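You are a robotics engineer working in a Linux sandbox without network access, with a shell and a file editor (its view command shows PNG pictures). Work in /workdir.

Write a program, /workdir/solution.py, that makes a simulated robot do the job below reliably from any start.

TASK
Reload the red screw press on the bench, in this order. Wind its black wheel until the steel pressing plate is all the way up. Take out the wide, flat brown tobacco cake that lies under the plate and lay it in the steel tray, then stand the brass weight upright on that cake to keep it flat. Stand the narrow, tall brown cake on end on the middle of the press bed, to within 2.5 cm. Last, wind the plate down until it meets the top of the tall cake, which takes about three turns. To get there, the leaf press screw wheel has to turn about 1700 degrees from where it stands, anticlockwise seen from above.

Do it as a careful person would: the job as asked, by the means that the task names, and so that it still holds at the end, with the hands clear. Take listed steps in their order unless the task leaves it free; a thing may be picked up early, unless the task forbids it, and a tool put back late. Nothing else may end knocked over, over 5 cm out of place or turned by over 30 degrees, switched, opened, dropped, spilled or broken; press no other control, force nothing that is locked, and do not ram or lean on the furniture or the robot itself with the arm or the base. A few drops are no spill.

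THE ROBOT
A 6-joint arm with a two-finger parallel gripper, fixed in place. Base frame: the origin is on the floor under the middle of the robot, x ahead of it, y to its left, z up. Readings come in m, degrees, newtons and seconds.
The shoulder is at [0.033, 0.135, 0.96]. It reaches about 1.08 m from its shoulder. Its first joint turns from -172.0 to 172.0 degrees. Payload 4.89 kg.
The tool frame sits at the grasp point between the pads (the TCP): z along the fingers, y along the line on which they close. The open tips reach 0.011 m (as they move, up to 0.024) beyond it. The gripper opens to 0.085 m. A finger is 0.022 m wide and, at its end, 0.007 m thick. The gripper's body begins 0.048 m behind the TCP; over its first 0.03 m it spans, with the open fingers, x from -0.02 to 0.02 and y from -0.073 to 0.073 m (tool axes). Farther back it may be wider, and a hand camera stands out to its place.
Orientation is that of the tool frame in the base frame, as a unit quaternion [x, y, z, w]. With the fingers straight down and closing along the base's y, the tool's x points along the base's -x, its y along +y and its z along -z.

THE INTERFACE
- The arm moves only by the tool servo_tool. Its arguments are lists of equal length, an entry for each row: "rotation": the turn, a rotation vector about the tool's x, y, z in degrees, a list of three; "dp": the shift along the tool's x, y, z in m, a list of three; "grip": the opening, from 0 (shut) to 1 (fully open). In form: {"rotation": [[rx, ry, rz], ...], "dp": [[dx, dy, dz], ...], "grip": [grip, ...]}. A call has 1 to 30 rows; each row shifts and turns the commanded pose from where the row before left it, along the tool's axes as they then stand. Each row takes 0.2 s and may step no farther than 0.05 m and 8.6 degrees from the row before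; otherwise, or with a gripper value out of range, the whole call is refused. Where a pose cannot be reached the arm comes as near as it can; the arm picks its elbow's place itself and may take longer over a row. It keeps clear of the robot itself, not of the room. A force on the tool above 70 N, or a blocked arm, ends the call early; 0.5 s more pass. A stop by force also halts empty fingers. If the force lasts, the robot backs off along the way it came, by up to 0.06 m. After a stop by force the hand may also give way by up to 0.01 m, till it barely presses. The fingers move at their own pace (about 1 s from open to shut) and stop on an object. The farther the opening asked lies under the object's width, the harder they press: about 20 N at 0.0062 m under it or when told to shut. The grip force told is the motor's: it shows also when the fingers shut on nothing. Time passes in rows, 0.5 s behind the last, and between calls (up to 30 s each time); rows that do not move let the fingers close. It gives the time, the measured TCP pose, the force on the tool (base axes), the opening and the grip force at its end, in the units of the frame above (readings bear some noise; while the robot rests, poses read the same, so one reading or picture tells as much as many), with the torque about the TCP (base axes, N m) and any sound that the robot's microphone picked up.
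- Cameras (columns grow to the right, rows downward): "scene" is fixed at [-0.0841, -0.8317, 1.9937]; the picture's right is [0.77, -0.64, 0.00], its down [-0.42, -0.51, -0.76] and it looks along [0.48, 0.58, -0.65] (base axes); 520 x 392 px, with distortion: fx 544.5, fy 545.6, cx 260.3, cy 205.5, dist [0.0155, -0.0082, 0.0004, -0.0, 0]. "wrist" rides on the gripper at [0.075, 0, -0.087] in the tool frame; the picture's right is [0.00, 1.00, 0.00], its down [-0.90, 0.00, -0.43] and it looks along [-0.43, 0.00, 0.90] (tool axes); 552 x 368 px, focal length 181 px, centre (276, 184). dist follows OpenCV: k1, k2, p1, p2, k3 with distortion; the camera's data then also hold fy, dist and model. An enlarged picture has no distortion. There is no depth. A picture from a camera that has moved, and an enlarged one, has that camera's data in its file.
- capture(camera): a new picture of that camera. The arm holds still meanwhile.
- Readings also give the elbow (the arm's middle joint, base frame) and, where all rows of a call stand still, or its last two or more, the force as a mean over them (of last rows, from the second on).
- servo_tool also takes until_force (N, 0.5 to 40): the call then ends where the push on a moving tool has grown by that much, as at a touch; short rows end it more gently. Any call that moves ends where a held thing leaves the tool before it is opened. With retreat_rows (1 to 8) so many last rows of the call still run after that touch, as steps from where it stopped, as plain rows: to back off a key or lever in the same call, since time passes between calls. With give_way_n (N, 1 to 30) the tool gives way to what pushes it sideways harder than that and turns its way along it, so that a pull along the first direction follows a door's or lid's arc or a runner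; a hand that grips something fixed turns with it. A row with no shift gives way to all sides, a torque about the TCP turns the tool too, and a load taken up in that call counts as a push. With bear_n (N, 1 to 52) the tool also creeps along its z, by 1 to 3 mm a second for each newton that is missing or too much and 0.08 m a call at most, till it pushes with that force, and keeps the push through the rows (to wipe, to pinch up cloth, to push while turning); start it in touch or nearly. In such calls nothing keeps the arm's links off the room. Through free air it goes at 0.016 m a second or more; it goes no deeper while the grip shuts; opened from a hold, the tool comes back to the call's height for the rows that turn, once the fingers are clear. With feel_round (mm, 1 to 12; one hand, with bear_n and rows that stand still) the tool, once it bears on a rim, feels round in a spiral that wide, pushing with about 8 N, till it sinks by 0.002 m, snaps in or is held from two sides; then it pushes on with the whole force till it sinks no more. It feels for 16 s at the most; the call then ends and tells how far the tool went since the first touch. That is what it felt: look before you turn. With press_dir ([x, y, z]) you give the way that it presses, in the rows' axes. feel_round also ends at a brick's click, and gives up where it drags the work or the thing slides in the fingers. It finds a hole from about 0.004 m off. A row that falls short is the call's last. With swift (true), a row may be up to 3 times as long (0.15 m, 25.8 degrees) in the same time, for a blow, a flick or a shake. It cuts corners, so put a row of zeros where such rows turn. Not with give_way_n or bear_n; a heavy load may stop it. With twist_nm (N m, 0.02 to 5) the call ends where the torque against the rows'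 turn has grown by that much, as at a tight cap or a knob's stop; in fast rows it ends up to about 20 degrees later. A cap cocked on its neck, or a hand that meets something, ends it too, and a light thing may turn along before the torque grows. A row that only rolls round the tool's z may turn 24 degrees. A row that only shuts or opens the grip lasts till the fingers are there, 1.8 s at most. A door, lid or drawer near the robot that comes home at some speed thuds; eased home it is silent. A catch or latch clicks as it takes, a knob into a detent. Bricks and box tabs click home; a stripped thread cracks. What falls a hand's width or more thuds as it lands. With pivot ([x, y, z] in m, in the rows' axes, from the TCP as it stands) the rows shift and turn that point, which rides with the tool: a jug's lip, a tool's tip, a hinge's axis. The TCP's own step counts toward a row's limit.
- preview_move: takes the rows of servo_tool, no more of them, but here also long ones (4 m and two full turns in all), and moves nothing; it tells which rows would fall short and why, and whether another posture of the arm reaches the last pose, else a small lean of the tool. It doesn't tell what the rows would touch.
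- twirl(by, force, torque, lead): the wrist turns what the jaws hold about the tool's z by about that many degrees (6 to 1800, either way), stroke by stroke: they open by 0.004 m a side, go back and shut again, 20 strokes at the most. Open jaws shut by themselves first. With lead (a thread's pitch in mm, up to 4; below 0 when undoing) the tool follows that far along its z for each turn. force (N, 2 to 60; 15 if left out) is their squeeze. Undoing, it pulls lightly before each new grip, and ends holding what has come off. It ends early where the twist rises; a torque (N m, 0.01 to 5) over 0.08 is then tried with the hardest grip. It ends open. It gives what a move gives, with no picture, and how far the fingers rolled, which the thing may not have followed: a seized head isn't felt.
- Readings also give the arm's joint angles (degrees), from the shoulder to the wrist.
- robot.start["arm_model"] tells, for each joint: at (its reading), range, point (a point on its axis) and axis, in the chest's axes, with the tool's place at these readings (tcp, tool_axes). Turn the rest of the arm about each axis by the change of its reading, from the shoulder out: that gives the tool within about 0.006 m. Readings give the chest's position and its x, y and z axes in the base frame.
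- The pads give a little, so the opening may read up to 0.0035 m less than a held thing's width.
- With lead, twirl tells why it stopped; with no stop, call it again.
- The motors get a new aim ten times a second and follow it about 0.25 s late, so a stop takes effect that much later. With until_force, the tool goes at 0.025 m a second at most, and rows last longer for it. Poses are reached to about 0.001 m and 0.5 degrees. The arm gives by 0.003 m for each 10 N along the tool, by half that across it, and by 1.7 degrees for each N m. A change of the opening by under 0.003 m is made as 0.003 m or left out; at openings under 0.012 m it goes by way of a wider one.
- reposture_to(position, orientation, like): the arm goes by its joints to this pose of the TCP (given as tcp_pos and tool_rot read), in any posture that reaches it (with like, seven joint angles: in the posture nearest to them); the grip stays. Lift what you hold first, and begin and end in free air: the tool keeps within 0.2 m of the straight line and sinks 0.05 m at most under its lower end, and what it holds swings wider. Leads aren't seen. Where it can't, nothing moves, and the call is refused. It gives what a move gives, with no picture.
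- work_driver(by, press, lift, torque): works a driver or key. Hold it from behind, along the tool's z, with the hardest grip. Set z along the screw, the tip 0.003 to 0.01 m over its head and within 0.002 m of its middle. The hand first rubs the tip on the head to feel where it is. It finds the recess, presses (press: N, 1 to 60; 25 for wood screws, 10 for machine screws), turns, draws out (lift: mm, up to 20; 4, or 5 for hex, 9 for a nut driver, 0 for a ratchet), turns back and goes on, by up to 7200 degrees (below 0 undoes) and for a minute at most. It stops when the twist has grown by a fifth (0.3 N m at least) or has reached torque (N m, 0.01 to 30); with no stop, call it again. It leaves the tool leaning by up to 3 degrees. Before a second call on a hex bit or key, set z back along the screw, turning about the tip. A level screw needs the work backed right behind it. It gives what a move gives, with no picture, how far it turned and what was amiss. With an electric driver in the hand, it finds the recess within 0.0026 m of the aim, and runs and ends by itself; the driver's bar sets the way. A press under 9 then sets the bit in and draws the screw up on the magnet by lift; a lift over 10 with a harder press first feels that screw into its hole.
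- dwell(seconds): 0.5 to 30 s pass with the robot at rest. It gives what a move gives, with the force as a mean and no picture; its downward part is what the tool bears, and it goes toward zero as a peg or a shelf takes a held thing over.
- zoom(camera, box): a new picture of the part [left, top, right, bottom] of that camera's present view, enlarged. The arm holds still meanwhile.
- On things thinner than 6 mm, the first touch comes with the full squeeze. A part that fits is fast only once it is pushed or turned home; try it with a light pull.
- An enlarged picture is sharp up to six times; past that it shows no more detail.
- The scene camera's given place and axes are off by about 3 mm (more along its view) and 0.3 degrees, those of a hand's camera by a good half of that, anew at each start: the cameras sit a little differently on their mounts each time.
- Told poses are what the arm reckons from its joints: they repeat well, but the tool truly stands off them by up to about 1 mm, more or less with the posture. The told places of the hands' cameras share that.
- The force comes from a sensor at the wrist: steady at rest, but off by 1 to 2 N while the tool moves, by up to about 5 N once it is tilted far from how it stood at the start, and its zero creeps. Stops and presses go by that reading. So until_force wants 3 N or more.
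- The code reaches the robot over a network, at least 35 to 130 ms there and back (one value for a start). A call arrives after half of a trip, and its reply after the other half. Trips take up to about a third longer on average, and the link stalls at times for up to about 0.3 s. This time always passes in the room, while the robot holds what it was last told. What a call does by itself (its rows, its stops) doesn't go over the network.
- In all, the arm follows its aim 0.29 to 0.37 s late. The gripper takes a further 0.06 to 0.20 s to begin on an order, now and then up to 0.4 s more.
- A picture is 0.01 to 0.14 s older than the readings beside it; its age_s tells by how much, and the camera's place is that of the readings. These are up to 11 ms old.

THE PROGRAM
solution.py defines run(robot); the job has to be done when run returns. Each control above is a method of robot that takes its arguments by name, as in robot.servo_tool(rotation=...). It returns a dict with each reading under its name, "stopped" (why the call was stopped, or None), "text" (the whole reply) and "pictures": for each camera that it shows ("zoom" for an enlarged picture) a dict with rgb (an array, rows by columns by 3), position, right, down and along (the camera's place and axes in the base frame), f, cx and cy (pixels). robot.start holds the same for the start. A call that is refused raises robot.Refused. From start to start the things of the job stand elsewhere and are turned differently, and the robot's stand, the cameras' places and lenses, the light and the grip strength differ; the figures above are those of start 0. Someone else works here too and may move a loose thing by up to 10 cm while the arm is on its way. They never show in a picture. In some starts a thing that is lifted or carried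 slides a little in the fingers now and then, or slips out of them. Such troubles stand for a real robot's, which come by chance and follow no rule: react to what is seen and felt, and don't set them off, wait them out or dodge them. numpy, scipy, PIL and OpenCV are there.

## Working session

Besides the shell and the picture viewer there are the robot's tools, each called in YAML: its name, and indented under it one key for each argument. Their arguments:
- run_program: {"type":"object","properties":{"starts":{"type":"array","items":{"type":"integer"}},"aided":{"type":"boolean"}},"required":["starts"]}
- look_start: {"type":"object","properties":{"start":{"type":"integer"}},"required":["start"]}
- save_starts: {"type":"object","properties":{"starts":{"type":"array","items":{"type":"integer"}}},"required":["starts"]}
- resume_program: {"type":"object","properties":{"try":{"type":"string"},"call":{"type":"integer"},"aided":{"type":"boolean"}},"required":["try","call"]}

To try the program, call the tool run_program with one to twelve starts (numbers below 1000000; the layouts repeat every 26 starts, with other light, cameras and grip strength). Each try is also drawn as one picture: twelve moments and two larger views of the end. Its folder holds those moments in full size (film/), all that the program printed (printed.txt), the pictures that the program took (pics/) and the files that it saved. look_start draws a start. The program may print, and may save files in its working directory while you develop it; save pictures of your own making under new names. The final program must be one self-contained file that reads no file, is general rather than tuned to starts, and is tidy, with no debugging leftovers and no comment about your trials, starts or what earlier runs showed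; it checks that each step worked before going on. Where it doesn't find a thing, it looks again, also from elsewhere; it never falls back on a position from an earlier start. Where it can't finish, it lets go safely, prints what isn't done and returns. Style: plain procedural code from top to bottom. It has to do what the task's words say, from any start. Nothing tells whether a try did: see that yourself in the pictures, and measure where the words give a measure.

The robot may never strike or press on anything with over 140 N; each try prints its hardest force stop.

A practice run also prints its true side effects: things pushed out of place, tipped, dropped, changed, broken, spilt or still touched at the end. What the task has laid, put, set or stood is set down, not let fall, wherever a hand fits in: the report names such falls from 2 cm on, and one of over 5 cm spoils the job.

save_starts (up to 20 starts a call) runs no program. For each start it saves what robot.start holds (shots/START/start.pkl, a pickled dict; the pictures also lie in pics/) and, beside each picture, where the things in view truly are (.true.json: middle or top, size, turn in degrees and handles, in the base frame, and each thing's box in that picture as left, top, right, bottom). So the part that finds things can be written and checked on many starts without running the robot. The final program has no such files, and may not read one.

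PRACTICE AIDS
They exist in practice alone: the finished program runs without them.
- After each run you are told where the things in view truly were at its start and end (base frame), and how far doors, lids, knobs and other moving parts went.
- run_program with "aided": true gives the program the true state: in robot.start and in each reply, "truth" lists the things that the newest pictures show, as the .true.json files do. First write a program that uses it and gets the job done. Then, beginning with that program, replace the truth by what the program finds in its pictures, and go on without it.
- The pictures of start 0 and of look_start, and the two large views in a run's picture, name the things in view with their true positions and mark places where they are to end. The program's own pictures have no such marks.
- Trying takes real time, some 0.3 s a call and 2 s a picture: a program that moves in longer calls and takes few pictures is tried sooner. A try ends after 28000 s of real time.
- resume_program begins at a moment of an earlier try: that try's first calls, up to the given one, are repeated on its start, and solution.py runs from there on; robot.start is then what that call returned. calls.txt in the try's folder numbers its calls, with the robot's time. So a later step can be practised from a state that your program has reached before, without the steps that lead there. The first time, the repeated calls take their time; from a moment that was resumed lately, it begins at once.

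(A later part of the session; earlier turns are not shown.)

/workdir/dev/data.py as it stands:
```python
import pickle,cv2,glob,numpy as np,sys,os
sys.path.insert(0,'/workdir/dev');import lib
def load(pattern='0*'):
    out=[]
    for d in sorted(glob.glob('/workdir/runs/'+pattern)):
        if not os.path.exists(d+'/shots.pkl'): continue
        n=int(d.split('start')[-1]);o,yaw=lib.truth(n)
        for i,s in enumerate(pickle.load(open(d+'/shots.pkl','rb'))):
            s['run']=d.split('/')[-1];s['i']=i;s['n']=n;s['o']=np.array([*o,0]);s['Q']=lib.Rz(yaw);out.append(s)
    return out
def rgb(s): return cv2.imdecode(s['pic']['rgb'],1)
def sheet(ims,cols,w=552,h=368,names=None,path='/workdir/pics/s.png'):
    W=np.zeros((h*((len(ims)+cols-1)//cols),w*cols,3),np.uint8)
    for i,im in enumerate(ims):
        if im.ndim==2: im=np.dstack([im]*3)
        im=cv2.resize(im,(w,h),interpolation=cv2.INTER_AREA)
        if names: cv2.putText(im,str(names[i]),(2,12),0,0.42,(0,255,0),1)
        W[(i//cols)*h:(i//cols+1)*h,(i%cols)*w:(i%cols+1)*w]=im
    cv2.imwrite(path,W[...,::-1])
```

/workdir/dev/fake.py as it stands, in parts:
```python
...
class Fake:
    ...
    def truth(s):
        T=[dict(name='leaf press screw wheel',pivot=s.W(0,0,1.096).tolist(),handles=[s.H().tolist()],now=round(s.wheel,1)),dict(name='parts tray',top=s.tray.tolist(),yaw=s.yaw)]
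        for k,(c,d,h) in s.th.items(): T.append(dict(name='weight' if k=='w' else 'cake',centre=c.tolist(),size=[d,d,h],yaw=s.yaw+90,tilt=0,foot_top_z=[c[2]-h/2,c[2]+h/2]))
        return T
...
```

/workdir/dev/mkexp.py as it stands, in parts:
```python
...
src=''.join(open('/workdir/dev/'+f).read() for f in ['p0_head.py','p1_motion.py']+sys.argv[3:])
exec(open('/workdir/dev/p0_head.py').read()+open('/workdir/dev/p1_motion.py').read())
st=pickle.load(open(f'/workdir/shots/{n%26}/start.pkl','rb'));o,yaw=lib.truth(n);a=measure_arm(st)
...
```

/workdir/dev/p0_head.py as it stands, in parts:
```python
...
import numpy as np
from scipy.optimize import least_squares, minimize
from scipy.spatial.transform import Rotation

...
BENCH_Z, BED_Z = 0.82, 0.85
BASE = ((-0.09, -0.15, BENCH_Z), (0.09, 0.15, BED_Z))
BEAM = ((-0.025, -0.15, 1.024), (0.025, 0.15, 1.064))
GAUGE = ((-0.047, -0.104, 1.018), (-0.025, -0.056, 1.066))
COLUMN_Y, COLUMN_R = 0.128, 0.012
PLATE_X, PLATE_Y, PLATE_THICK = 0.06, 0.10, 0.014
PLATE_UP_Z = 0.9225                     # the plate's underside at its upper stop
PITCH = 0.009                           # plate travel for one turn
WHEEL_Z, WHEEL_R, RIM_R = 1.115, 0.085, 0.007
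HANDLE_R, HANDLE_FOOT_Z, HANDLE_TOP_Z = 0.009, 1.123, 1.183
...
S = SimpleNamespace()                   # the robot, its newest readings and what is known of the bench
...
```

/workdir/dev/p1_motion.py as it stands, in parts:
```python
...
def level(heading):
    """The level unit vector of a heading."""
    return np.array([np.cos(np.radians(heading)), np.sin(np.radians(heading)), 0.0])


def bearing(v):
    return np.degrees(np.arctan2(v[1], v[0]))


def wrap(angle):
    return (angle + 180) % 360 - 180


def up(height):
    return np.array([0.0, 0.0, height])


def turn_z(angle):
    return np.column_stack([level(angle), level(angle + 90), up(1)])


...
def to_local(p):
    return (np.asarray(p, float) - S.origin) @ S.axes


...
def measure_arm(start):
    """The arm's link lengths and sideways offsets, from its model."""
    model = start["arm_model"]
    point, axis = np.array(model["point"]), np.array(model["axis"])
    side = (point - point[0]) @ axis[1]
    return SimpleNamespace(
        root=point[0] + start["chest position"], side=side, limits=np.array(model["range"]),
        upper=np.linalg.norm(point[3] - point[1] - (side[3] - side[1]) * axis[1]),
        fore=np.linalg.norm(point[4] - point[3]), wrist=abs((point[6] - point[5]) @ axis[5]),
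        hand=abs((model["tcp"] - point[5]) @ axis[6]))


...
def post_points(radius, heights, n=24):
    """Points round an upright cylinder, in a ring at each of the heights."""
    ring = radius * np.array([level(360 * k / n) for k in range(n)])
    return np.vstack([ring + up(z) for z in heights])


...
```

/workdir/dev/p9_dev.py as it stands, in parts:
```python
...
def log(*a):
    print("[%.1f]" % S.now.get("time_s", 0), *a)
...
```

View /workdir/pics/s.png

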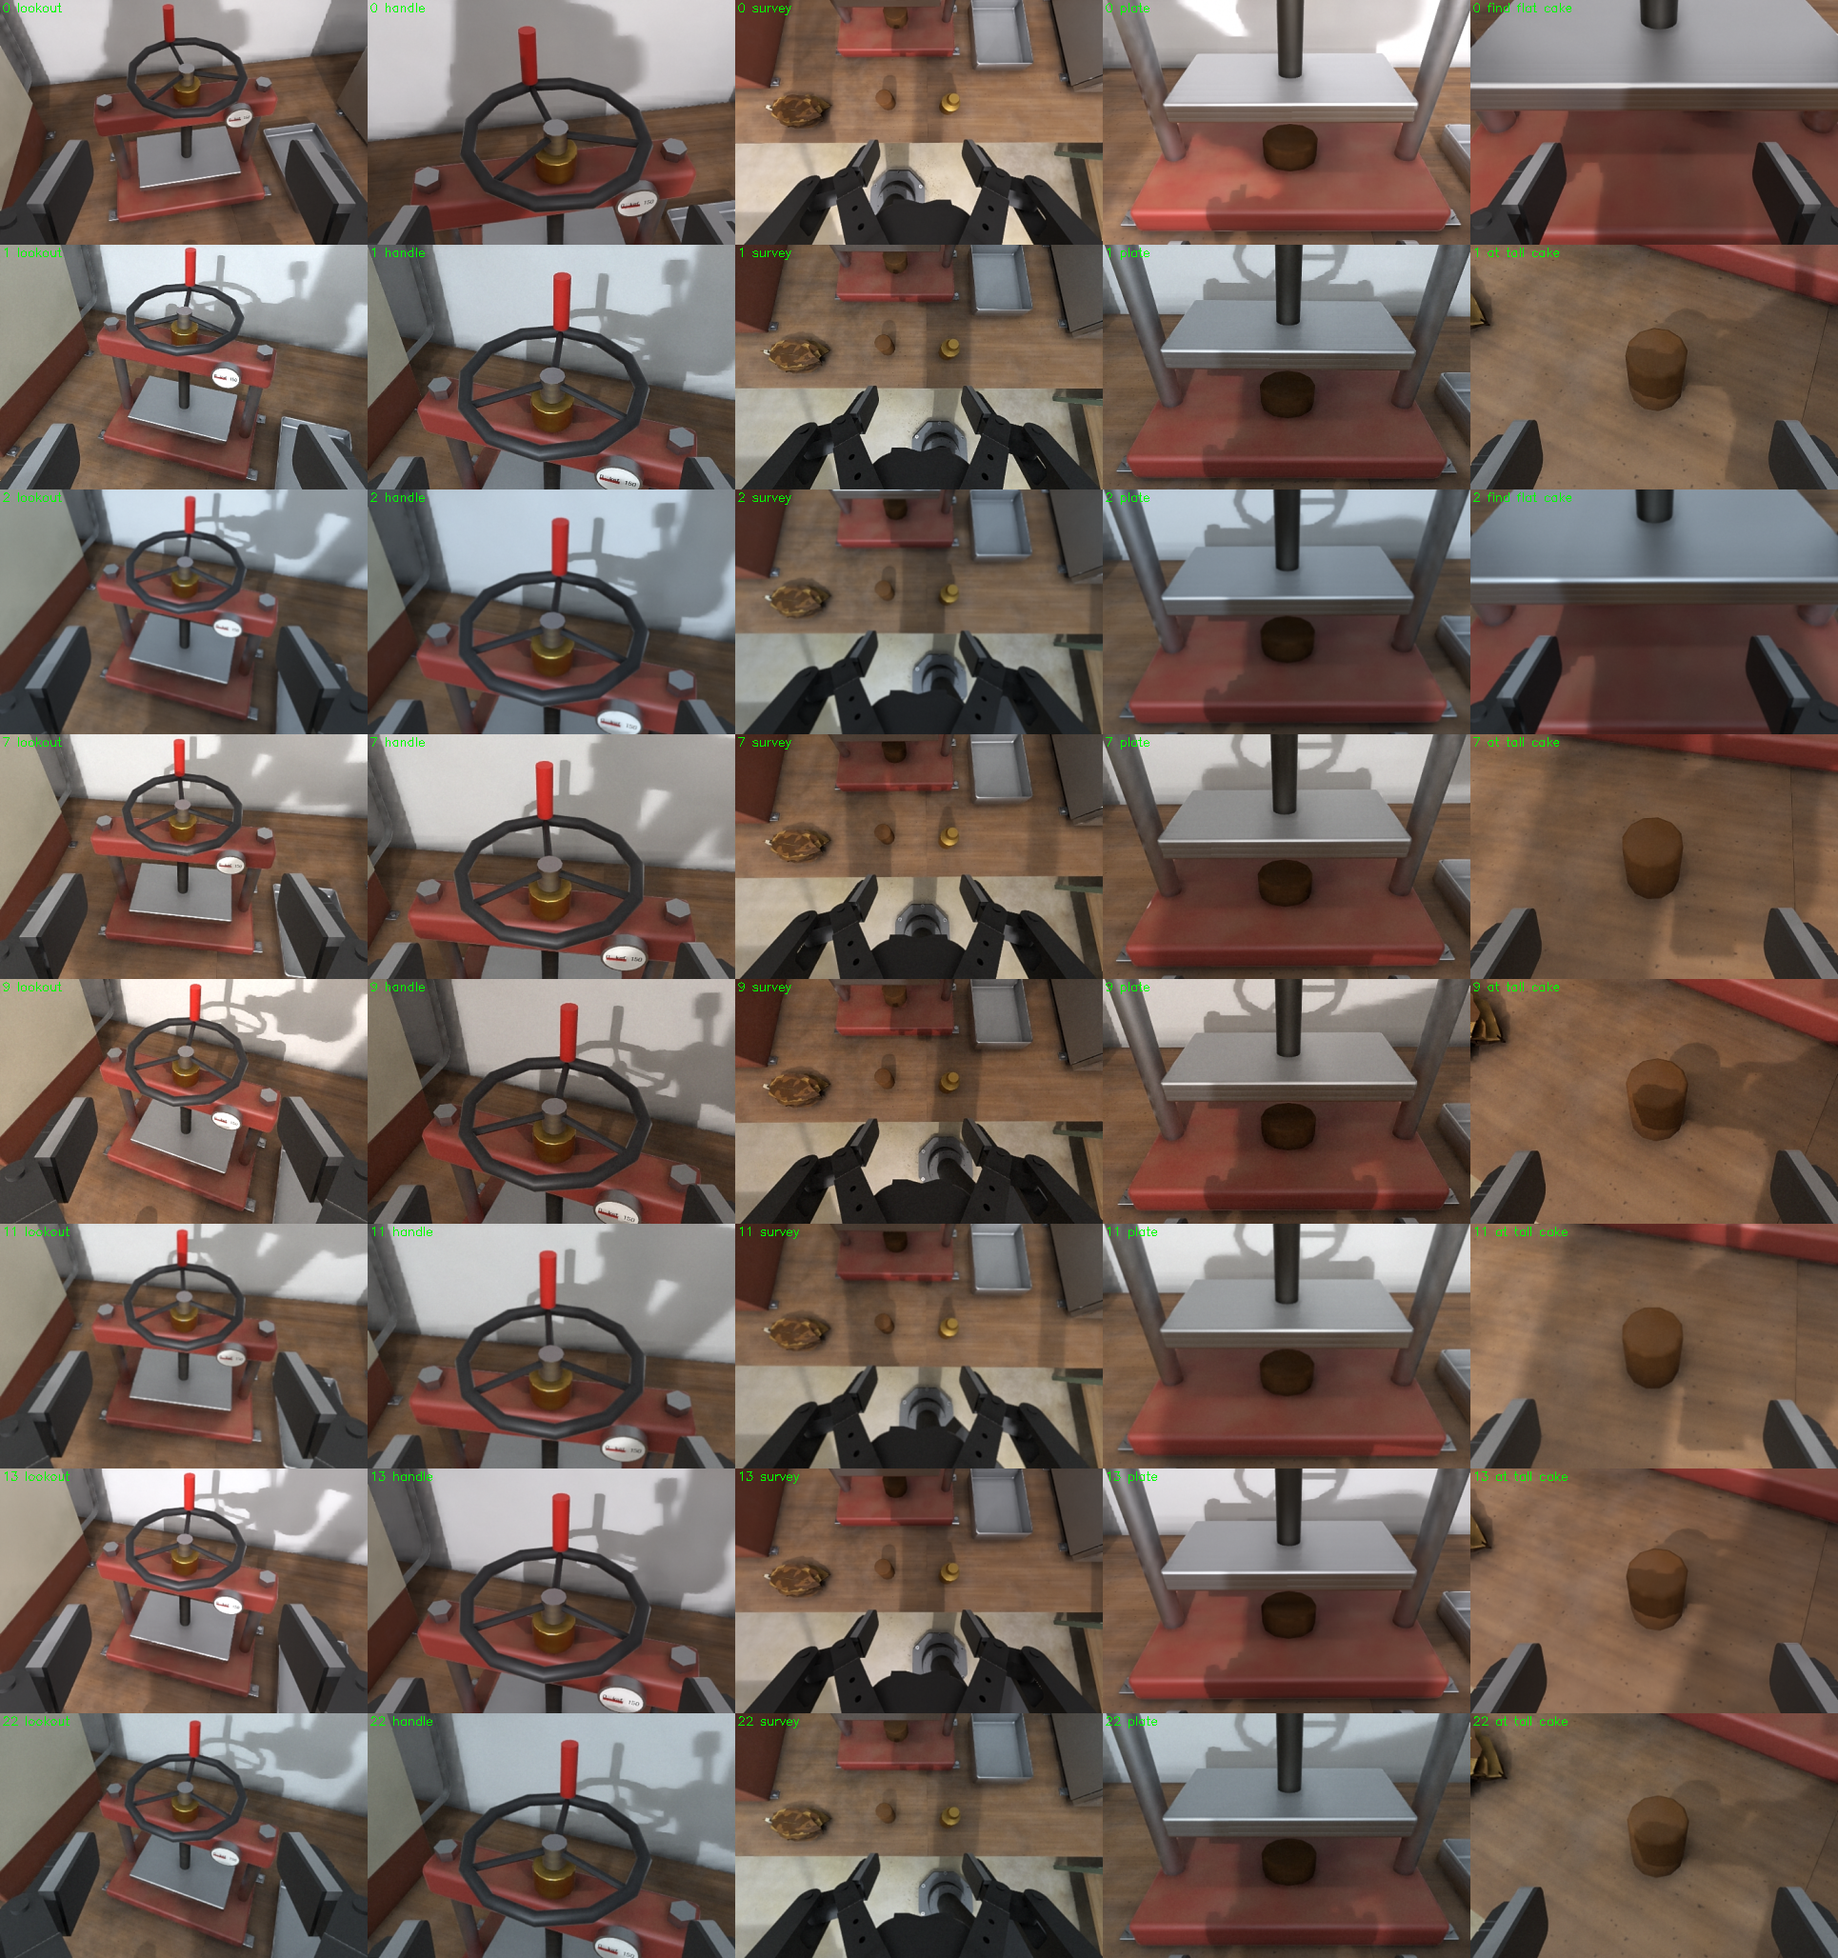

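```bash
cd /workdir; python3 - <<'E'
import sys;sys.path.insert(0,'/workdir/dev')
from data import *
A=load('009*')
ims=[];names=[]
def ch(im):
    f=np.log(cv2.GaussianBlur(im.astype(np.float32),(0,0),1.0)+4)
    return f[...,0]-f[...,1],f[...,1]-f[...,2]
g=lambda a,lo,hi:(np.clip((a-lo)/(hi-lo),0,1)*255).astype(np.uint8)
for n,lab,cam in ((2,'lookout','zoom'),(9,'lookout','zoom'),(2,'survey','wrist'),(9,'survey','wrist'),(2,'plate','zoom'),(9,'at tall cake','zoom'),(22,'find weight','zoom'),(11,'near tall cake','wrist')):
    c=[s for s in A if s['n']==n and s['label']==lab and s['cam']==cam][-1]
    im=rgb(c);a,b=ch(im);ims+=[im,g(a,-.2,1.2),g(b,-.2,1.2),g(a-b,-.7,.9)];names+=[f'{n} {lab}','R/G','G/B','a-b']
sheet(ims,4,414,276,names)
E
```

```text
(no output)
```

View /workdir/pics/s.png

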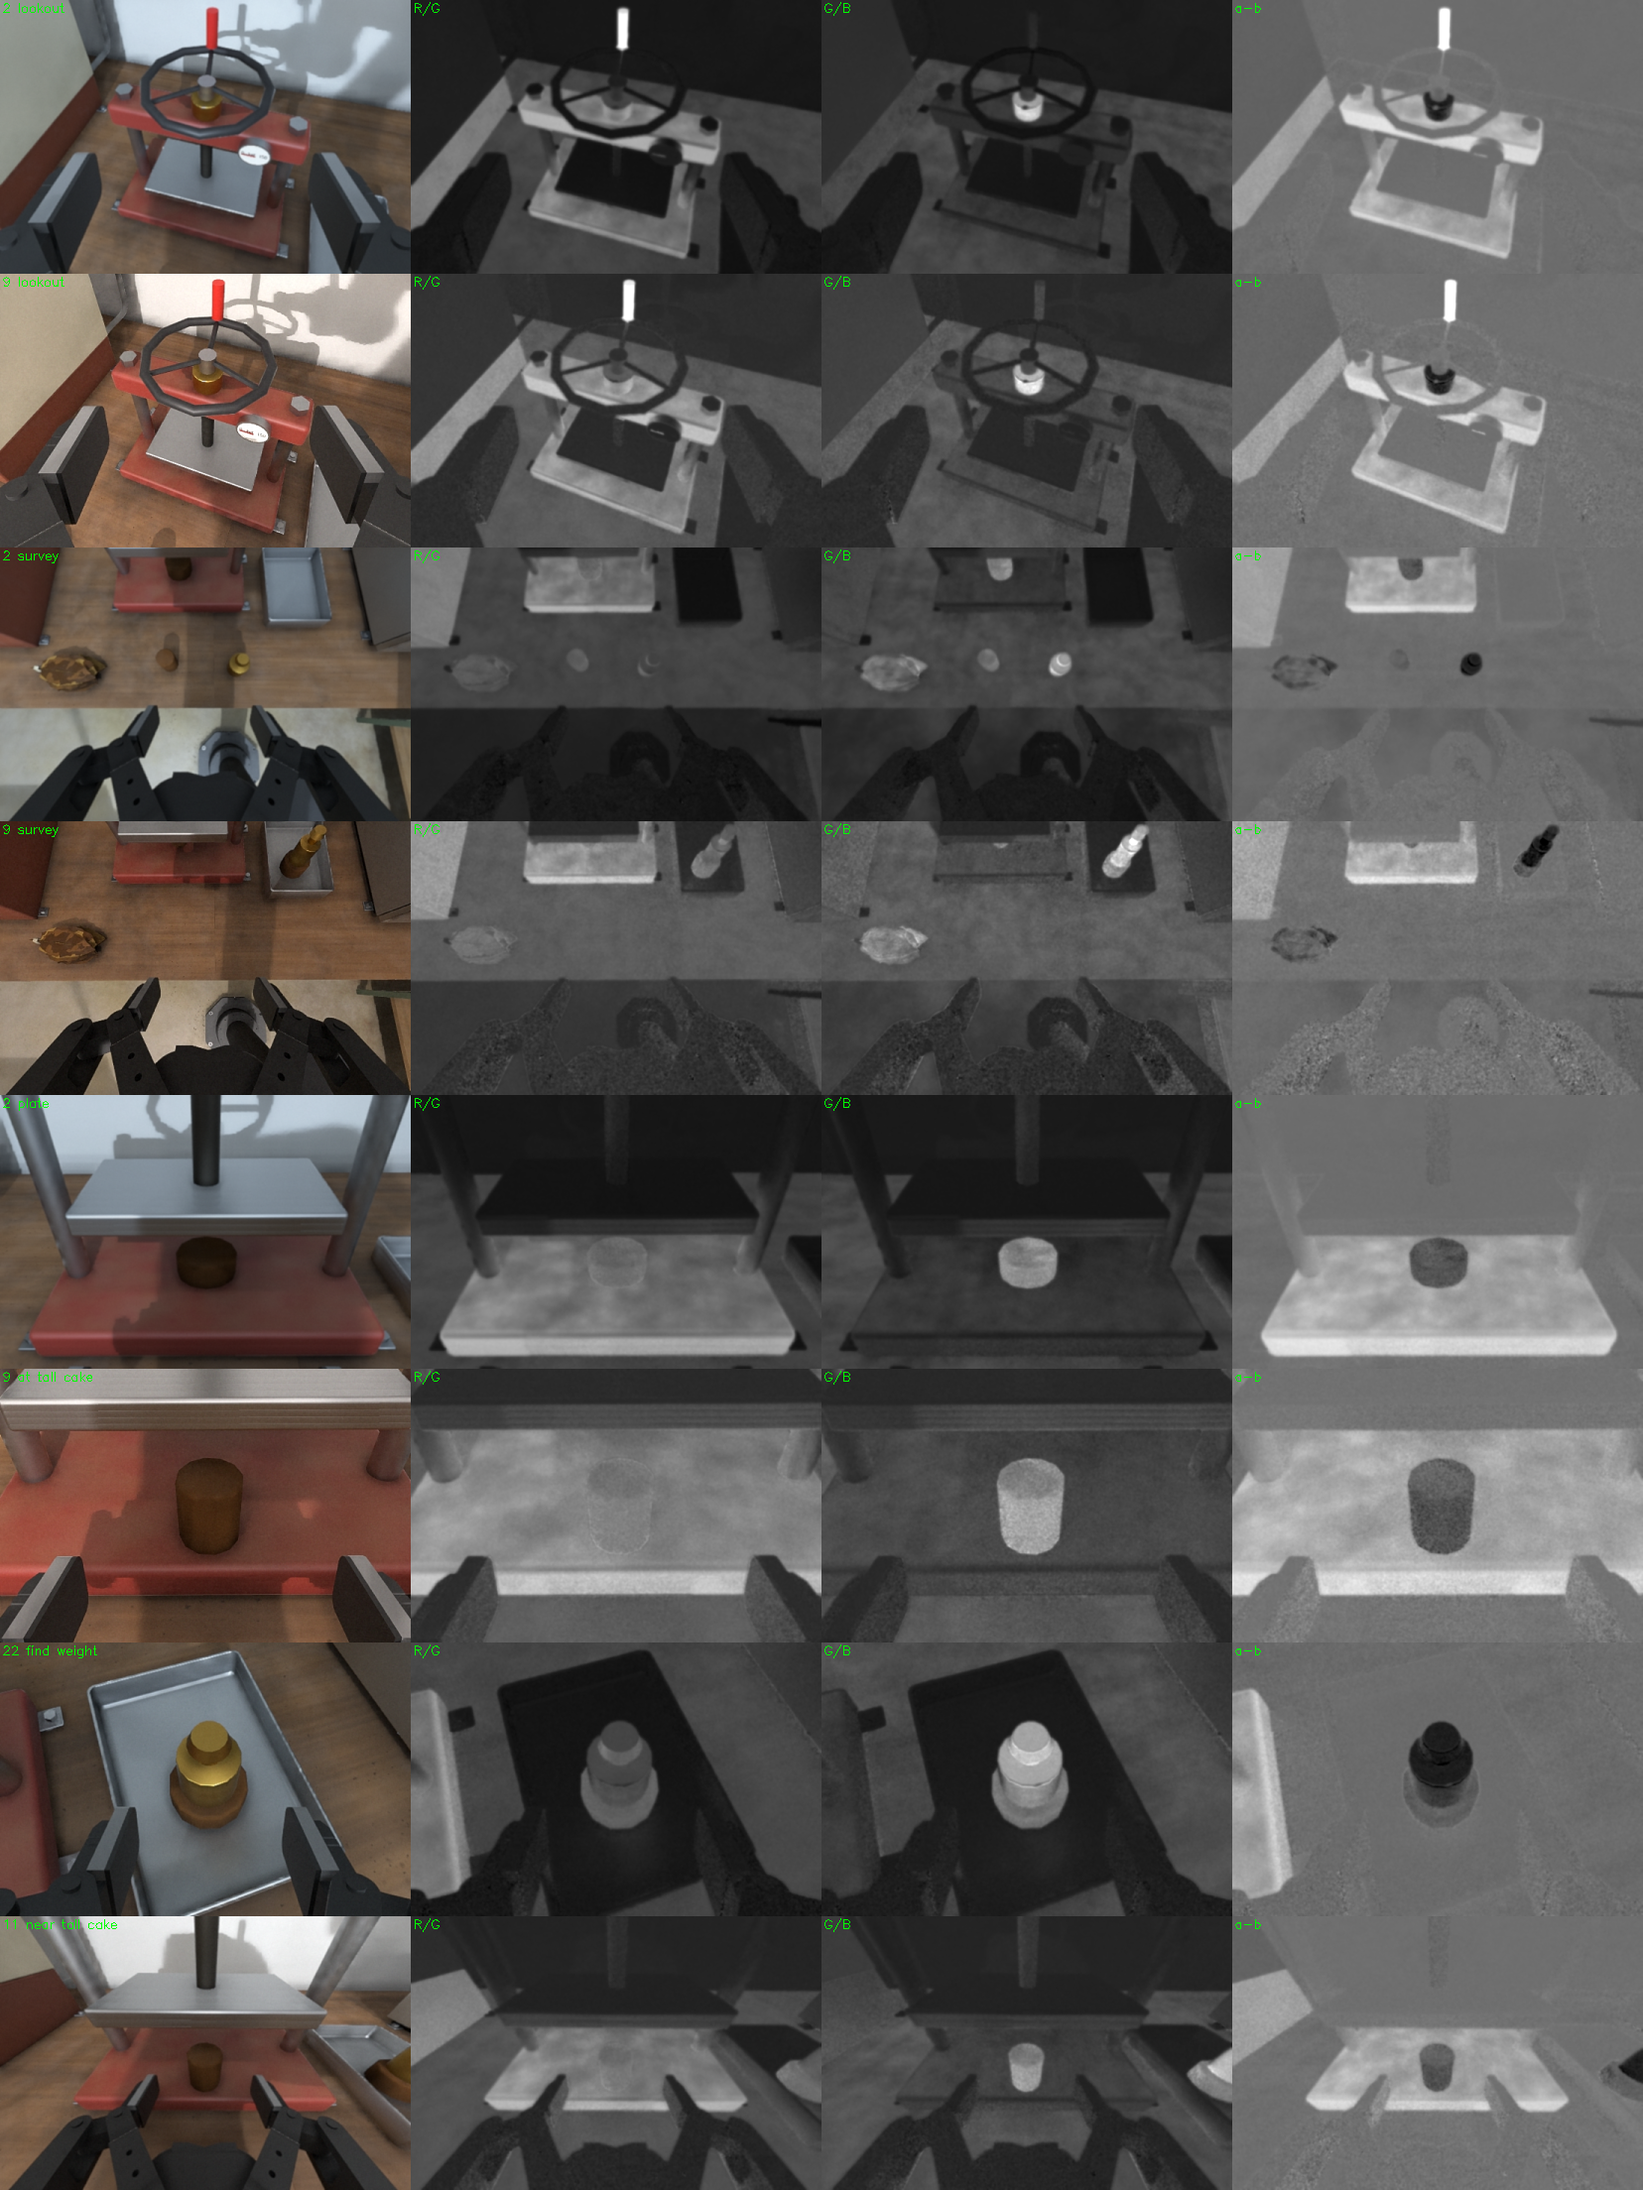

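```bash
cd /workdir; cat > dev/p2_vision.py <<'E'
# ---------------------------------------------------------------- pictures

def view_of(picture):
    """A picture as maps of colour that shadows hardly change, with a mask of what is hidden in it."""
    r, g, b = np.log(cv2.GaussianBlur(picture["rgb"].astype(np.float32), (0, 0), 1.0) + 4).transpose(2, 0, 1)
    red = r + b - 2 * g
    neutral = np.abs(red) < 0.2
    if neutral.any():
        red -= np.median(red[neutral])
    return SimpleNamespace(picture=picture, red=red, yellow=g - b, brass=(g - b - red) / 2, steel=b - r,
                           hidden=np.zeros(red.shape, np.float32))


def project(view, points):
    """The pixels at which points appear, and how many pixels a metre spans there."""
    picture = view.picture
    axes = np.column_stack([picture["right"], picture["down"], picture["along"]])
    seen = (np.asarray(points) @ S.axes.T + S.origin - picture["position"]) @ axes
    scale = picture["f"] / np.maximum(seen[..., 2], 0.005)
    return seen[..., :2] * scale[..., None] + [picture["cx"] - 0.5, picture["cy"] - 0.5], scale


def sample(image, pixels, outside=0.0):
    columns, rows = np.moveaxis(pixels, -1, 0)
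    return map_coordinates(image, [rows, columns], order=1, cval=outside)


def silhouette(view, points):
    """The corners, in order, of the convex shape that points make in the picture."""
    return cv2.convexHull(project(view, points)[0].astype(np.float32))[:, 0]


def hide(view, points):
    corners = np.clip(silhouette(view, points), -20000, 20000)
    cv2.fillConvexPoly(view.hidden, np.round(corners).astype(np.int32), 1.0)


def box_points(box, bevel=0.0):
    """The corners of a box with bevelled edges."""
    middle, half = np.add(*box) / 2, np.subtract(box[1], box[0]) / 2
    signs = np.array([(x, y, z) for x in (-1, 1) for y in (-1, 1) for z in (-1, 1)])
    return np.vstack([middle + signs * (half - bevel * (1 - axis)) for axis in np.eye(3)])


def edge_steps(view, image, parts, band):
    """How much `image` falls from `band` inside to `band` outside the outline of these convex parts.

    Gives the steps where the outline is in sight, and how much of it that is.
    """
    shapes = [silhouette(view, points) for points in parts]
    reach = max(1.3, band * project(view, parts[0][0])[1])
    spots, normals = [], []
    for corners in shapes:
        sides = np.roll(corners, -1, axis=0) - corners
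        lengths = np.linalg.norm(sides, axis=1) + 1e-6
        ends = np.cumsum(lengths)
        along = (np.arange(64) + 0.5) / 64 * ends[-1]
        k = np.searchsorted(ends, along)
        spot = corners[k] + sides[k] * (1 - (ends[k] - along) / lengths[k])[:, None]
        free = np.ones(len(spot), bool)
        for other in shapes:
            if other is not corners:
                side, to = np.roll(other, -1, axis=0) - other, spot[:, None] - other
                free &= np.any(side[:, 0] * to[..., 1] < side[:, 1] * to[..., 0], axis=1)
        spots.append(spot[free])
        normals.append((sides[k, ::-1] * [1, -1] / lengths[k, None])[free])
    pixels = np.vstack(spots) + np.multiply.outer(reach * np.array([-1, -0.5, 0.5, 1]), np.vstack(normals))
    in_sight = sample(view.hidden, pixels, 1.0).max(axis=0) < 0.1
    return (np.array([0.5, 0.5, -0.5, -0.5]) @ sample(image, pixels))[in_sight], in_sight.mean()


def outline_score(view, image, parts, band, full):
    """From 0 to 1: how much of the outline shows a step of the size `full`."""
    steps, share = edge_steps(view, image, parts, band)
    return np.tanh(steps / full).mean() * min(1, share / 0.3) if share else 0.0


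def fit_outline(view, image, parts_at, guess, units, full, bands):
    """Adjusts `guess` until the outline lies on the picture's edges. `units` are the changes that shift it by 1 m."""
    for band in bands:
        simplex = np.vstack([guess, guess + np.diag(units) * band])
        guess = minimize(lambda x: -outline_score(view, image, parts_at(x), band, full), guess, method="Nelder-Mead",
                         options=dict(initial_simplex=simplex, maxfev=30 * len(guess), xatol=1e-4, fatol=1e-3)).x
    return guess


def edge_share(view, image, parts, least):
    """The share of the outline in sight that shows a step of at least this size."""
    steps, share = edge_steps(view, image, parts, 0.0025)
    return np.mean(steps > least) if share > 0.12 else 0.0


# ---------------------------------------------------------------- seeing the press

def placed(points, pose):
    """Points of a thing that stands at pose (x, y, yaw)."""
    return points @ turn_z(pose[2]).T + [pose[0], pose[1], 0]


def fit_press(view, guess, bands):
    """The press's pose (x, y, yaw) from the outline of its red base and beam, and the share of it that fits."""
    def parts_at(pose):
        return [placed(box_points(box, BEVEL), pose) for box in (BASE, BEAM)]

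    pose = fit_outline(view, view.red, parts_at, np.array(guess, float), [1, 1, 400], 0.4, bands)
    return pose, edge_share(view, view.red, parts_at(pose), 0.12)


def search_press(view):
    """Searches all the room in the arm's reach for the press. Returns its pose and the share that fits."""
    along = np.linspace(-0.135, 0.135, 9)
    red = [(x, y, z) for y in along for x, z in ((-0.09, 0.835), (-0.075, BED_Z), (-0.025, 1.04), (0, 1.064))]
    plain = [(x, y, z) for y in along for x, z in ((-0.115, BENCH_Z), (0.05, 1.09))]
    plain += [(x, y, z) for y in (-0.18, 0.18) for x, z in ((-0.07, 0.835), (0, 0.835), (0, 1.035), (0, 1.055))]
    plain += [(x, y, S.plate_z + PLATE_THICK) for x in (-0.04, 0) for y in (-0.07, -0.03, 0.03, 0.07)]
    points = np.array(red + plain)
    weights = np.r_[np.full(len(red), 1 / len(red)), np.full(len(plain), -1 / len(plain))]
    redness = cv2.GaussianBlur(np.clip(view.red, 0, 0.3), (0, 0), 1.5)
    root, found = to_local(S.arm.root), []
    for heading in np.arange(-120, 121, 1.2):
        places = root[:2] + np.outer(np.arange(0.45, 1.05, 0.015), level(heading)[:2])
        for yaw in heading + np.arange(-48, 49, 8):
            pixels = project(view, placed(points, (0, 0, yaw)) + np.c_[places, 0 * places[:, 0]][:, None])[0]
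            scores = sample(redness, pixels) @ weights
            found.append((scores.max(), *places[scores.argmax()], yaw))
    fits = [fit_press(view, pose[1:], (0.016, 0.008, 0.004)) for pose in sorted(found)[-5:]]
    return max(fits, key=lambda fit: fit[1])


def handle_bearing(view):
    """The angle at which the bright red handle stands on the wheel, or None."""
    def parts_at(angle):
        return [WHEEL_R * level(angle[0]) + post_points(HANDLE_R, (HANDLE_FOOT_Z, HANDLE_TOP_Z))]

    bright = np.maximum(view.red, 0.55)
    guess = max(np.arange(0.0, 360, 3)[:, None], key=lambda a: outline_score(view, bright, parts_at(a), 0.005, 0.5))
    angle = fit_outline(view, bright, parts_at, guess, [670], 0.5, (0.004, 0.002))
    return angle[0] if edge_share(view, bright, parts_at(angle), 0.1) > 0.5 else None


def plate_height(view):
    """The height of the plate's underside, from its edge against the red bed, or None."""
    heights = np.arange(BED_Z + 0.015, PLATE_UP_Z + 0.012, 0.0005)
    edge = np.array([[(-PLATE_X, y, z) for y in np.linspace(-0.085, 0.085, 18)] for z in heights])
    above, below = (sample(view.red, project(view, edge + up(by))[0]) for by in (0.001, -0.001))
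    steps = (below - above).mean(axis=1)
    return heights[steps.argmax()] if steps.max() > 0.1 else None
E
python3 - <<'E'
p=open('/workdir/dev/p0_head.py').read()
p=p.replace("from scipy.optimize import least_squares, minimize\n","from scipy.ndimage import map_coordinates\nfrom scipy.optimize import minimize\n")
p=p.replace("GAUGE = (","BEVEL = 0.005                           # of the base's and the beam's edges\nGAUGE = (")
open('/workdir/dev/p0_head.py','w').write(p)
E
cat > dev/env.py <<'E'
import sys,time;sys.path.insert(0,'/workdir/dev')
from data import *
exec(''.join(open('/workdir/dev/'+f).read() for f in ['p0_head.py','p1_motion.py','p2_vision.py']))
def log(*a): pass
def start(n): return pickle.load(open(f'/workdir/shots/{n}/start.pkl','rb'))
def pic(s): q=dict(s['pic']);q['rgb']=rgb(s);return q
def draw(view,parts,im=None,col=(0,255,0)):
    im=view.picture['rgb'].copy() if im is None else im
    for p in parts: cv2.polylines(im,[np.round(np.clip(silhouette(view,p),-2e3,2e3)*16).astype(np.int32)],True,col,1,cv2.LINE_AA,4)
    return im
E
cat > /tmp/t3.py <<'E'
exec(open('/workdir/dev/env.py').read())
ims=[]
for n in range(26):
    st=start(n);S.origin,S.axes,S.plate_z=np.zeros(3),np.eye(3),0.88;S.arm=measure_arm(st);o,yaw=lib.truth(n)
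    t=time.time();v=view_of(st['pictures']['scene']);pose,sh=search_press(v)
    print(n,((pose[:2]-o)*1000).round(1),round(wrap(pose[2]-yaw),1),'%.2f'%sh,'%.1fs'%(time.time()-t),st['pictures']['scene'].get('dist'),st['pictures']['scene']['f'],st['pictures']['scene'].get('fy'))
    ims.append(draw(v,[placed(box_points(b,BEVEL),pose) for b in (BASE,BEAM)]))
sheet(ims,6,312,235)
E
python3 /tmp/t3.py
```

```text
0 [-1.1  4.8] 0.8 0.54 2.0s [ 0.0155 -0.0082  0.0004 -0.      0.    ] 544.5 545.6
1 [10.6  0.8] 2.1 0.43 2.0s [ 0.0155 -0.0082  0.0004 -0.      0.    ] 463.7 464.6
2 [-3. -1.] -0.2 0.55 1.7s [ 0.0155 -0.0082  0.0004 -0.      0.    ] 457.7 458.5
3 [14.9 -9. ] -0.5 0.76 1.3s [ 0.0155 -0.0082  0.0004 -0.      0.    ] 544.5 545.6
4 [8.9 6.3] -0.6 0.74 1.2s [ 0.0155 -0.0082  0.0004 -0.      0.    ] 544.5 545.6
5 [1. 2.] 0.4 0.60 1.2s [ 0.0155 -0.0082  0.0004 -0.      0.    ] 463.8 464.7
6 [4.3 0.7] 0.7 0.67 1.2s [ 0.0155 -0.0082  0.0004 -0.      0.    ] 544.5 545.6
7 [3.6 1.9] -0.5 0.37 1.4s [ 0.0155 -0.0082  0.0004 -0.      0.    ] 477.0 477.9
8 [-7.2  0.5] -0.7 0.56 1.3s [ 0.0155 -0.0082  0.0004 -0.      0.    ] 458.1 459.0
9 [ 1.9 -5. ] -0.9 0.62 1.2s [ 0.0155 -0.0082  0.0004 -0.      0.    ] 499.6 500.5
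10 [3.5 7.9] -1.0 0.68 3.1s [ 0.0155 -0.0082  0.0004 -0.      0.    ] 487.3 488.3
11 [-6.8 -3.3] 0.4 0.26 3.2s [ 0.0155 -0.0082  0.0004 -0.      0.    ] 544.5 545.6
12 [-3.6  2.4] -0.2 0.58 3.1s [ 0.0155 -0.0082  0.0004 -0.      0.    ] 475.6 476.5
13 [1.3 0.1] 1.0 0.64 3.2s [ 0.0155 -0.0082  0.0004 -0.      0.    ] 450.2 451.1
14 [ 1.6 13.4] 0.9 0.63 3.1s [ 0.0155 -0.0082  0.0004 -0.      0.    ] 470.7 471.6
15 [-10.3 -15.2] 0.2 0.57 3.3s [ 0.0155 -0.0082  0.0004 -0.      0.    ] 544.5 545.6
16 [  2.2 -11.9] 0.5 0.75 2.2s [ 0.0155 -0.0082  0.0004 -0.      0.    ] 544.5 545.6
17 [-5.9  1.8] 0.2 0.55 1.3s [ 0.0155 -0.0082  0.0004 -0.      0.    ] 462.6 463.5
18 [ 5.1 -2.2] 0.7 0.74 1.2s [ 0.0155 -0.0082  0.0004 -0.      0.    ] 544.5 545.6
19 [-31.4 -16.9] -0.3 0.45 1.2s [ 0.0155 -0.0082  0.0004 -0.      0.    ] 544.5 545.6
20 [ 5.6 -3.6] -0.4 0.78 1.3s [ 0.0155 -0.0082  0.0004 -0.      0.    ] 544.5 545.6
21 [-5.5  7.5] -0.3 0.55 1.3s [ 0.0155 -0.0082  0.0004 -0.      0.    ] 483.8 484.8
22 [-3.7 -3.2] -0.1 0.53 1.1s [ 0.0155 -0.0082  0.0004 -0.      0.    ] 452.6 453.5
23 [ 3.7 12.5] 1.3 0.77 1.1s [ 0.0155 -0.0082  0.0004 -0.      0.    ] 544.5 545.6
24 [-0.7  1.8] -1.0 0.54 1.1s [ 0.0155 -0.0082  0.0004 -0.      0.    ] 482.7 483.7
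25 [-4.9 -1.6] 0.2 0.59 1.2s [ 0.0155 -0.0082  0.0004 -0.      0.    ] 476.1 477.0
```

View /workdir/pics/s.png

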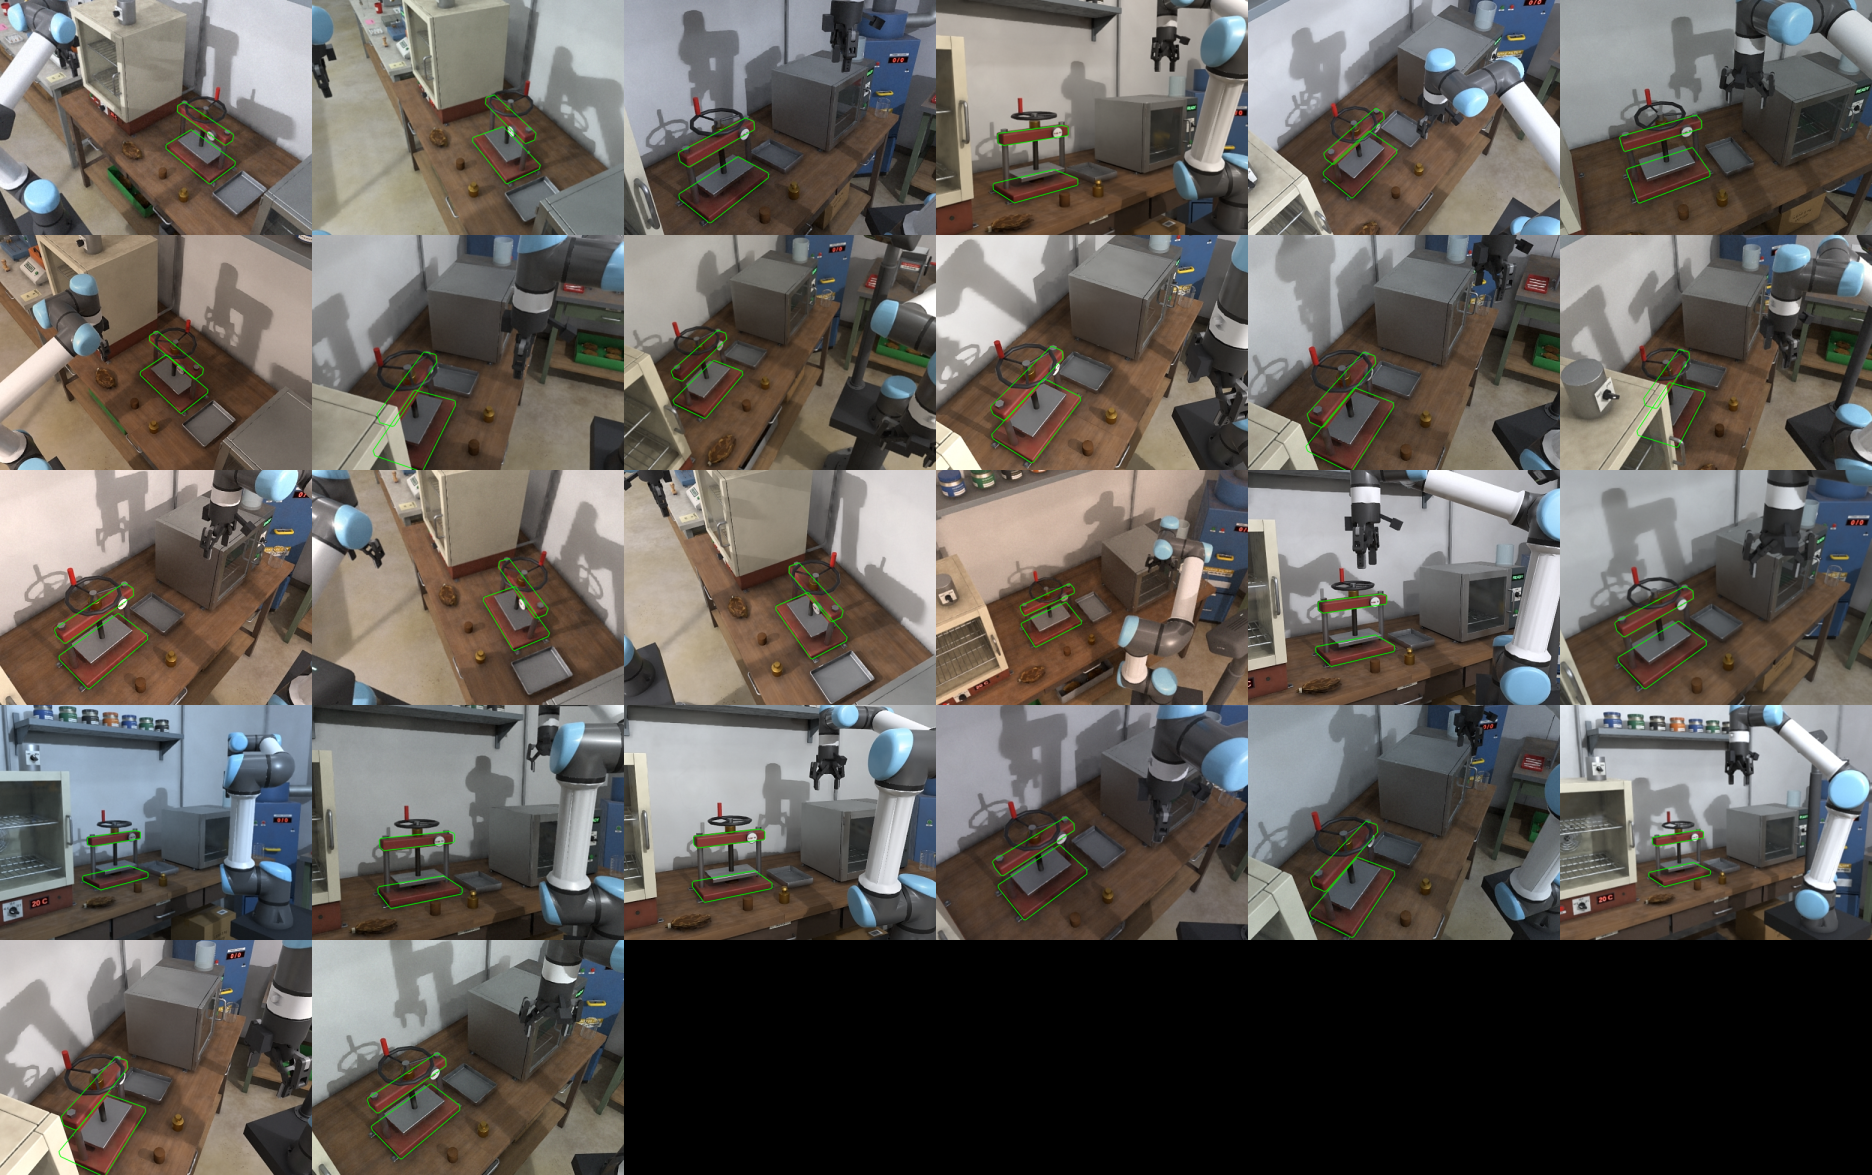

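```bash
cd /workdir; cat > /tmp/t4.py <<'E'
exec(open('/workdir/dev/env.py').read())
A=load('00[89]*');ims=[];rng=np.random.default_rng(0)
for bev in (0.0,0.003,0.005,0.007):
  BEVEL=bev
  for lab in ('lookout','plate'):
    E=[]
    for s in A:
        if s['label']==lab and s['cam']=='zoom':
            S.origin,S.axes=s['o'],s['Q'];v=view_of(pic(s))
            pose,sh=fit_press(v,rng.normal(0,[.01,.01,1.5]),(0.016,0.008,0.004,0.002));E.append([*pose[:2]*1000,pose[2],sh])
            if bev==0.005 and len(E)<4: ims.append(draw(v,[placed(box_points(b,BEVEL),pose) for b in (BASE,BEAM)]))
    E=np.array(E);print(bev,lab,E.mean(0).round(2),E.std(0).round(2))
    if bev==0.005: print(E.round(2).T)
sheet(ims,3)
for s in A:
    if s['cam']!='zoom': continue
    S.origin,S.axes=s['o'],s['Q']
    if s['label']=='handle':
        a=handle_bearing(view_of(pic(s)));print('h%.1f'%wrap(a-bearing(to_local(s['truth']['leaf press screw wheel']['handles'][0]))),end=' ')
    if s['label'] in('plate','end','loaded'):
        z=plate_height(view_of(pic(s)));print('p%.1f'%(1000*(z-(PLATE_UP_Z-s['truth']['leaf press screw wheel']['now']/360*PITCH))),end=' ')
E
python3 /tmp/t4.py
```

```text
0.0 lookout [ 1.29 -0.76  0.35  0.54] [2.99 1.71 0.31 0.11]
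0.0 plate [ 0.17  1.7  -0.4   0.54] [10.95  2.13  0.35  0.06]
0.003 lookout [ 0.58 -0.89  0.21  0.47] [2.42 1.61 0.65 0.06]
0.003 plate [-1.81 -0.35 -0.18  0.61] [9.56 1.75 0.34 0.06]
0.005 lookout [-2.36 -0.91  0.    0.42] [5.77 1.66 0.98 0.04]
[[  2.09   2.49   1.66  -8.05 -11.6   -8.84  -5.83   2.48   4.34]
 [  0.63  -4.97  -1.23   0.34  -0.82   0.28  -1.94  -0.81   0.36]
 [  0.18  -0.38  -0.07  -0.23  -0.52  -0.57  -1.18   0.27   2.53]
 [  0.48   0.43   0.46   0.36   0.38   0.41   0.37   0.42   0.42]]
0.005 plate [-1.82 -0.46  0.86  0.6 ] [4.86 2.01 2.56 0.11]
[[-14.76   0.59   0.04  -1.67  -3.37  -1.42   1.33   0.48   2.4 ]
 [  4.53  -3.07  -0.87  -1.56   0.14   0.08  -2.01  -0.5   -0.84]
 [  8.07  -0.09  -0.06  -0.63   0.09  -0.12   0.03   0.17   0.27]
 [  0.29   0.64   0.64   0.62   0.64   0.62   0.64   0.64   0.64]]
0.007 lookout [-3.99 -0.78  0.1   0.4 ] [5.69 1.65 0.91 0.02]
0.007 plate [-4.55 -0.68 -0.13  0.68] [6.91 1.2  0.26 0.07]
h0.0 p-0.0 h-2.7 h-2.2 p1.5 h-1.4 p1.5 p-12.0 h-1.3 p1.4 h-1.1 p-1.5 p-13.0 h-2.3 p-1.1 h0.5 p-1.5 p-13.0 h-3.5 p-1.1 Traceback (most recent call last):
  File "/tmp/t4.py", line 19, in <module>
    a=handle_bearing(view_of(pic(s)));print('h%.1f'%wrap(a-bearing(to_local(s['truth']['leaf press screw wheel']['handles'][0]))),end=' ')
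                                                         ~^~~~~~~~~~~~~~~~~~~~~~~~~~~~~~~~~~~~~~~~~~~~~~~~~~~~~~~~~~~~~~~~~~~~~~
TypeError: unsupported operand type(s) for -: 'NoneType' and 'float'
```

View /workdir/pics/s.png

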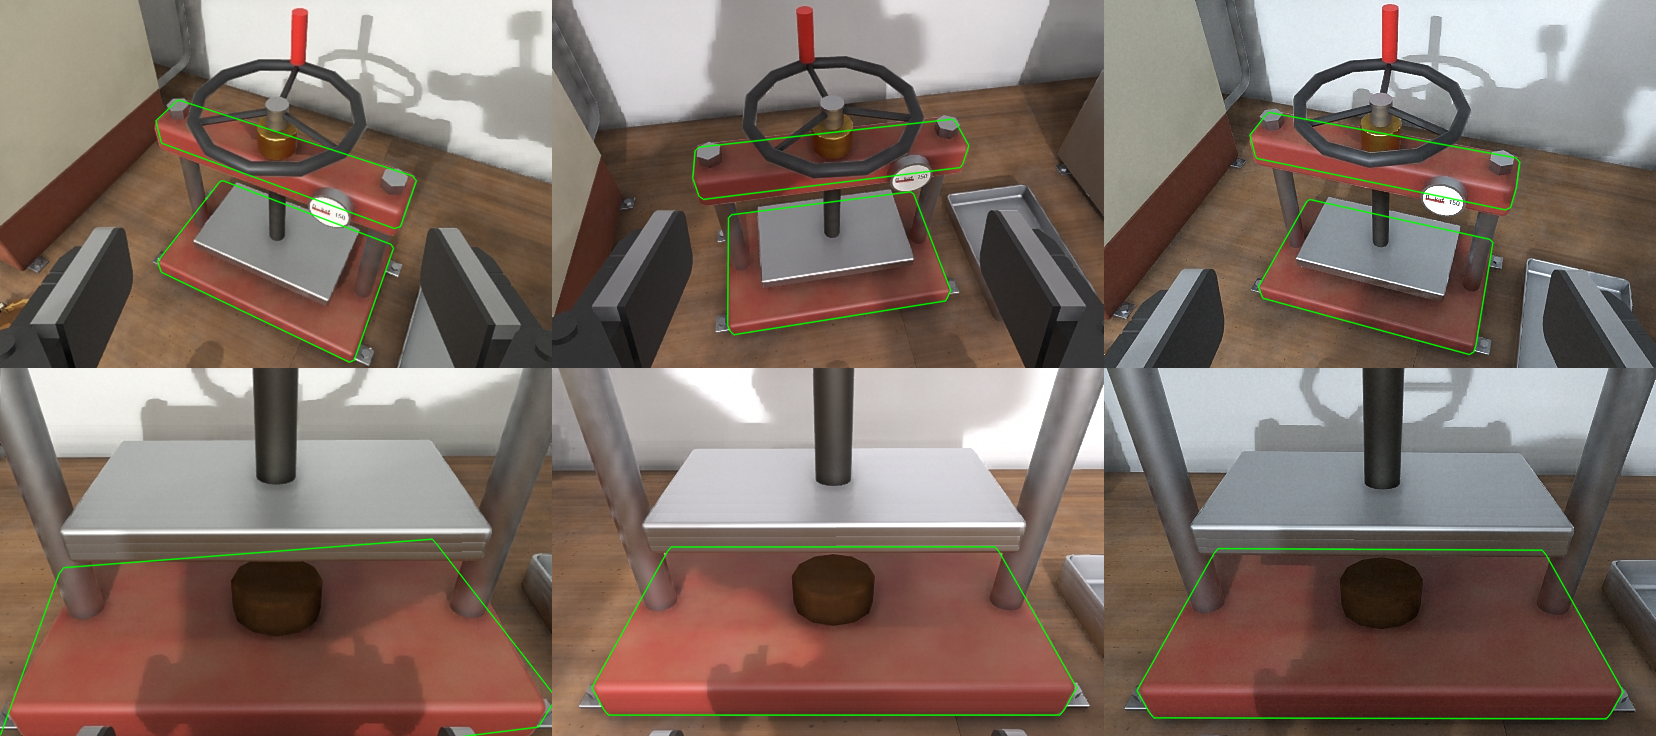

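save_starts:
  starts: [26,27,28,29,30,31,32,33,34,35,36,37,38,39,40,41,42,43,44,45]

```text
shots/26: start.pkl, pics/000_scene.true.json, pics/000_wrist.true.json
shots/27: start.pkl, pics/000_scene.true.json, pics/000_wrist.true.json
shots/28: start.pkl, pics/000_scene.true.json, pics/000_wrist.true.json
shots/29: start.pkl, pics/000_scene.true.json, pics/000_wrist.true.json
shots/30: start.pkl, pics/000_scene.true.json, pics/000_wrist.true.json
shots/31: start.pkl, pics/000_scene.true.json, pics/000_wrist.true.json
shots/32: start.pkl, pics/000_scene.true.json, pics/000_wrist.true.json
shots/33: start.pkl, pics/000_scene.true.json, pics/000_wrist.true.json
shots/34: start.pkl, pics/000_scene.true.json, pics/000_wrist.true.json
shots/35: start.pkl, pics/000_scene.true.json, pics/000_wrist.true.json
shots/36: start.pkl, pics/000_scene.true.json, pics/000_wrist.true.json
shots/37: start.pkl, pics/000_scene.true.json, pics/000_wrist.true.json
shots/38: start.pkl, pics/000_scene.true.json, pics/000_wrist.true.json
shots/39: start.pkl, pics/000_scene.true.json, pics/000_wrist.true.json
shots/40: start.pkl, pics/000_scene.true.json, pics/000_wrist.true.json
shots/41: start.pkl, pics/000_scene.true.json, pics/000_wrist.true.json
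shots/42: start.pkl, pics/000_scene.true.json, pics/000_wrist.true.json
shots/43: start.pkl, pics/000_scene.true.json, pics/000_wrist.true.json
shots/44: start.pkl, pics/000_scene.true.json, pics/000_wrist.true.json
shots/45: start.pkl, pics/000_scene.true.json, pics/000_wrist.true.json
```

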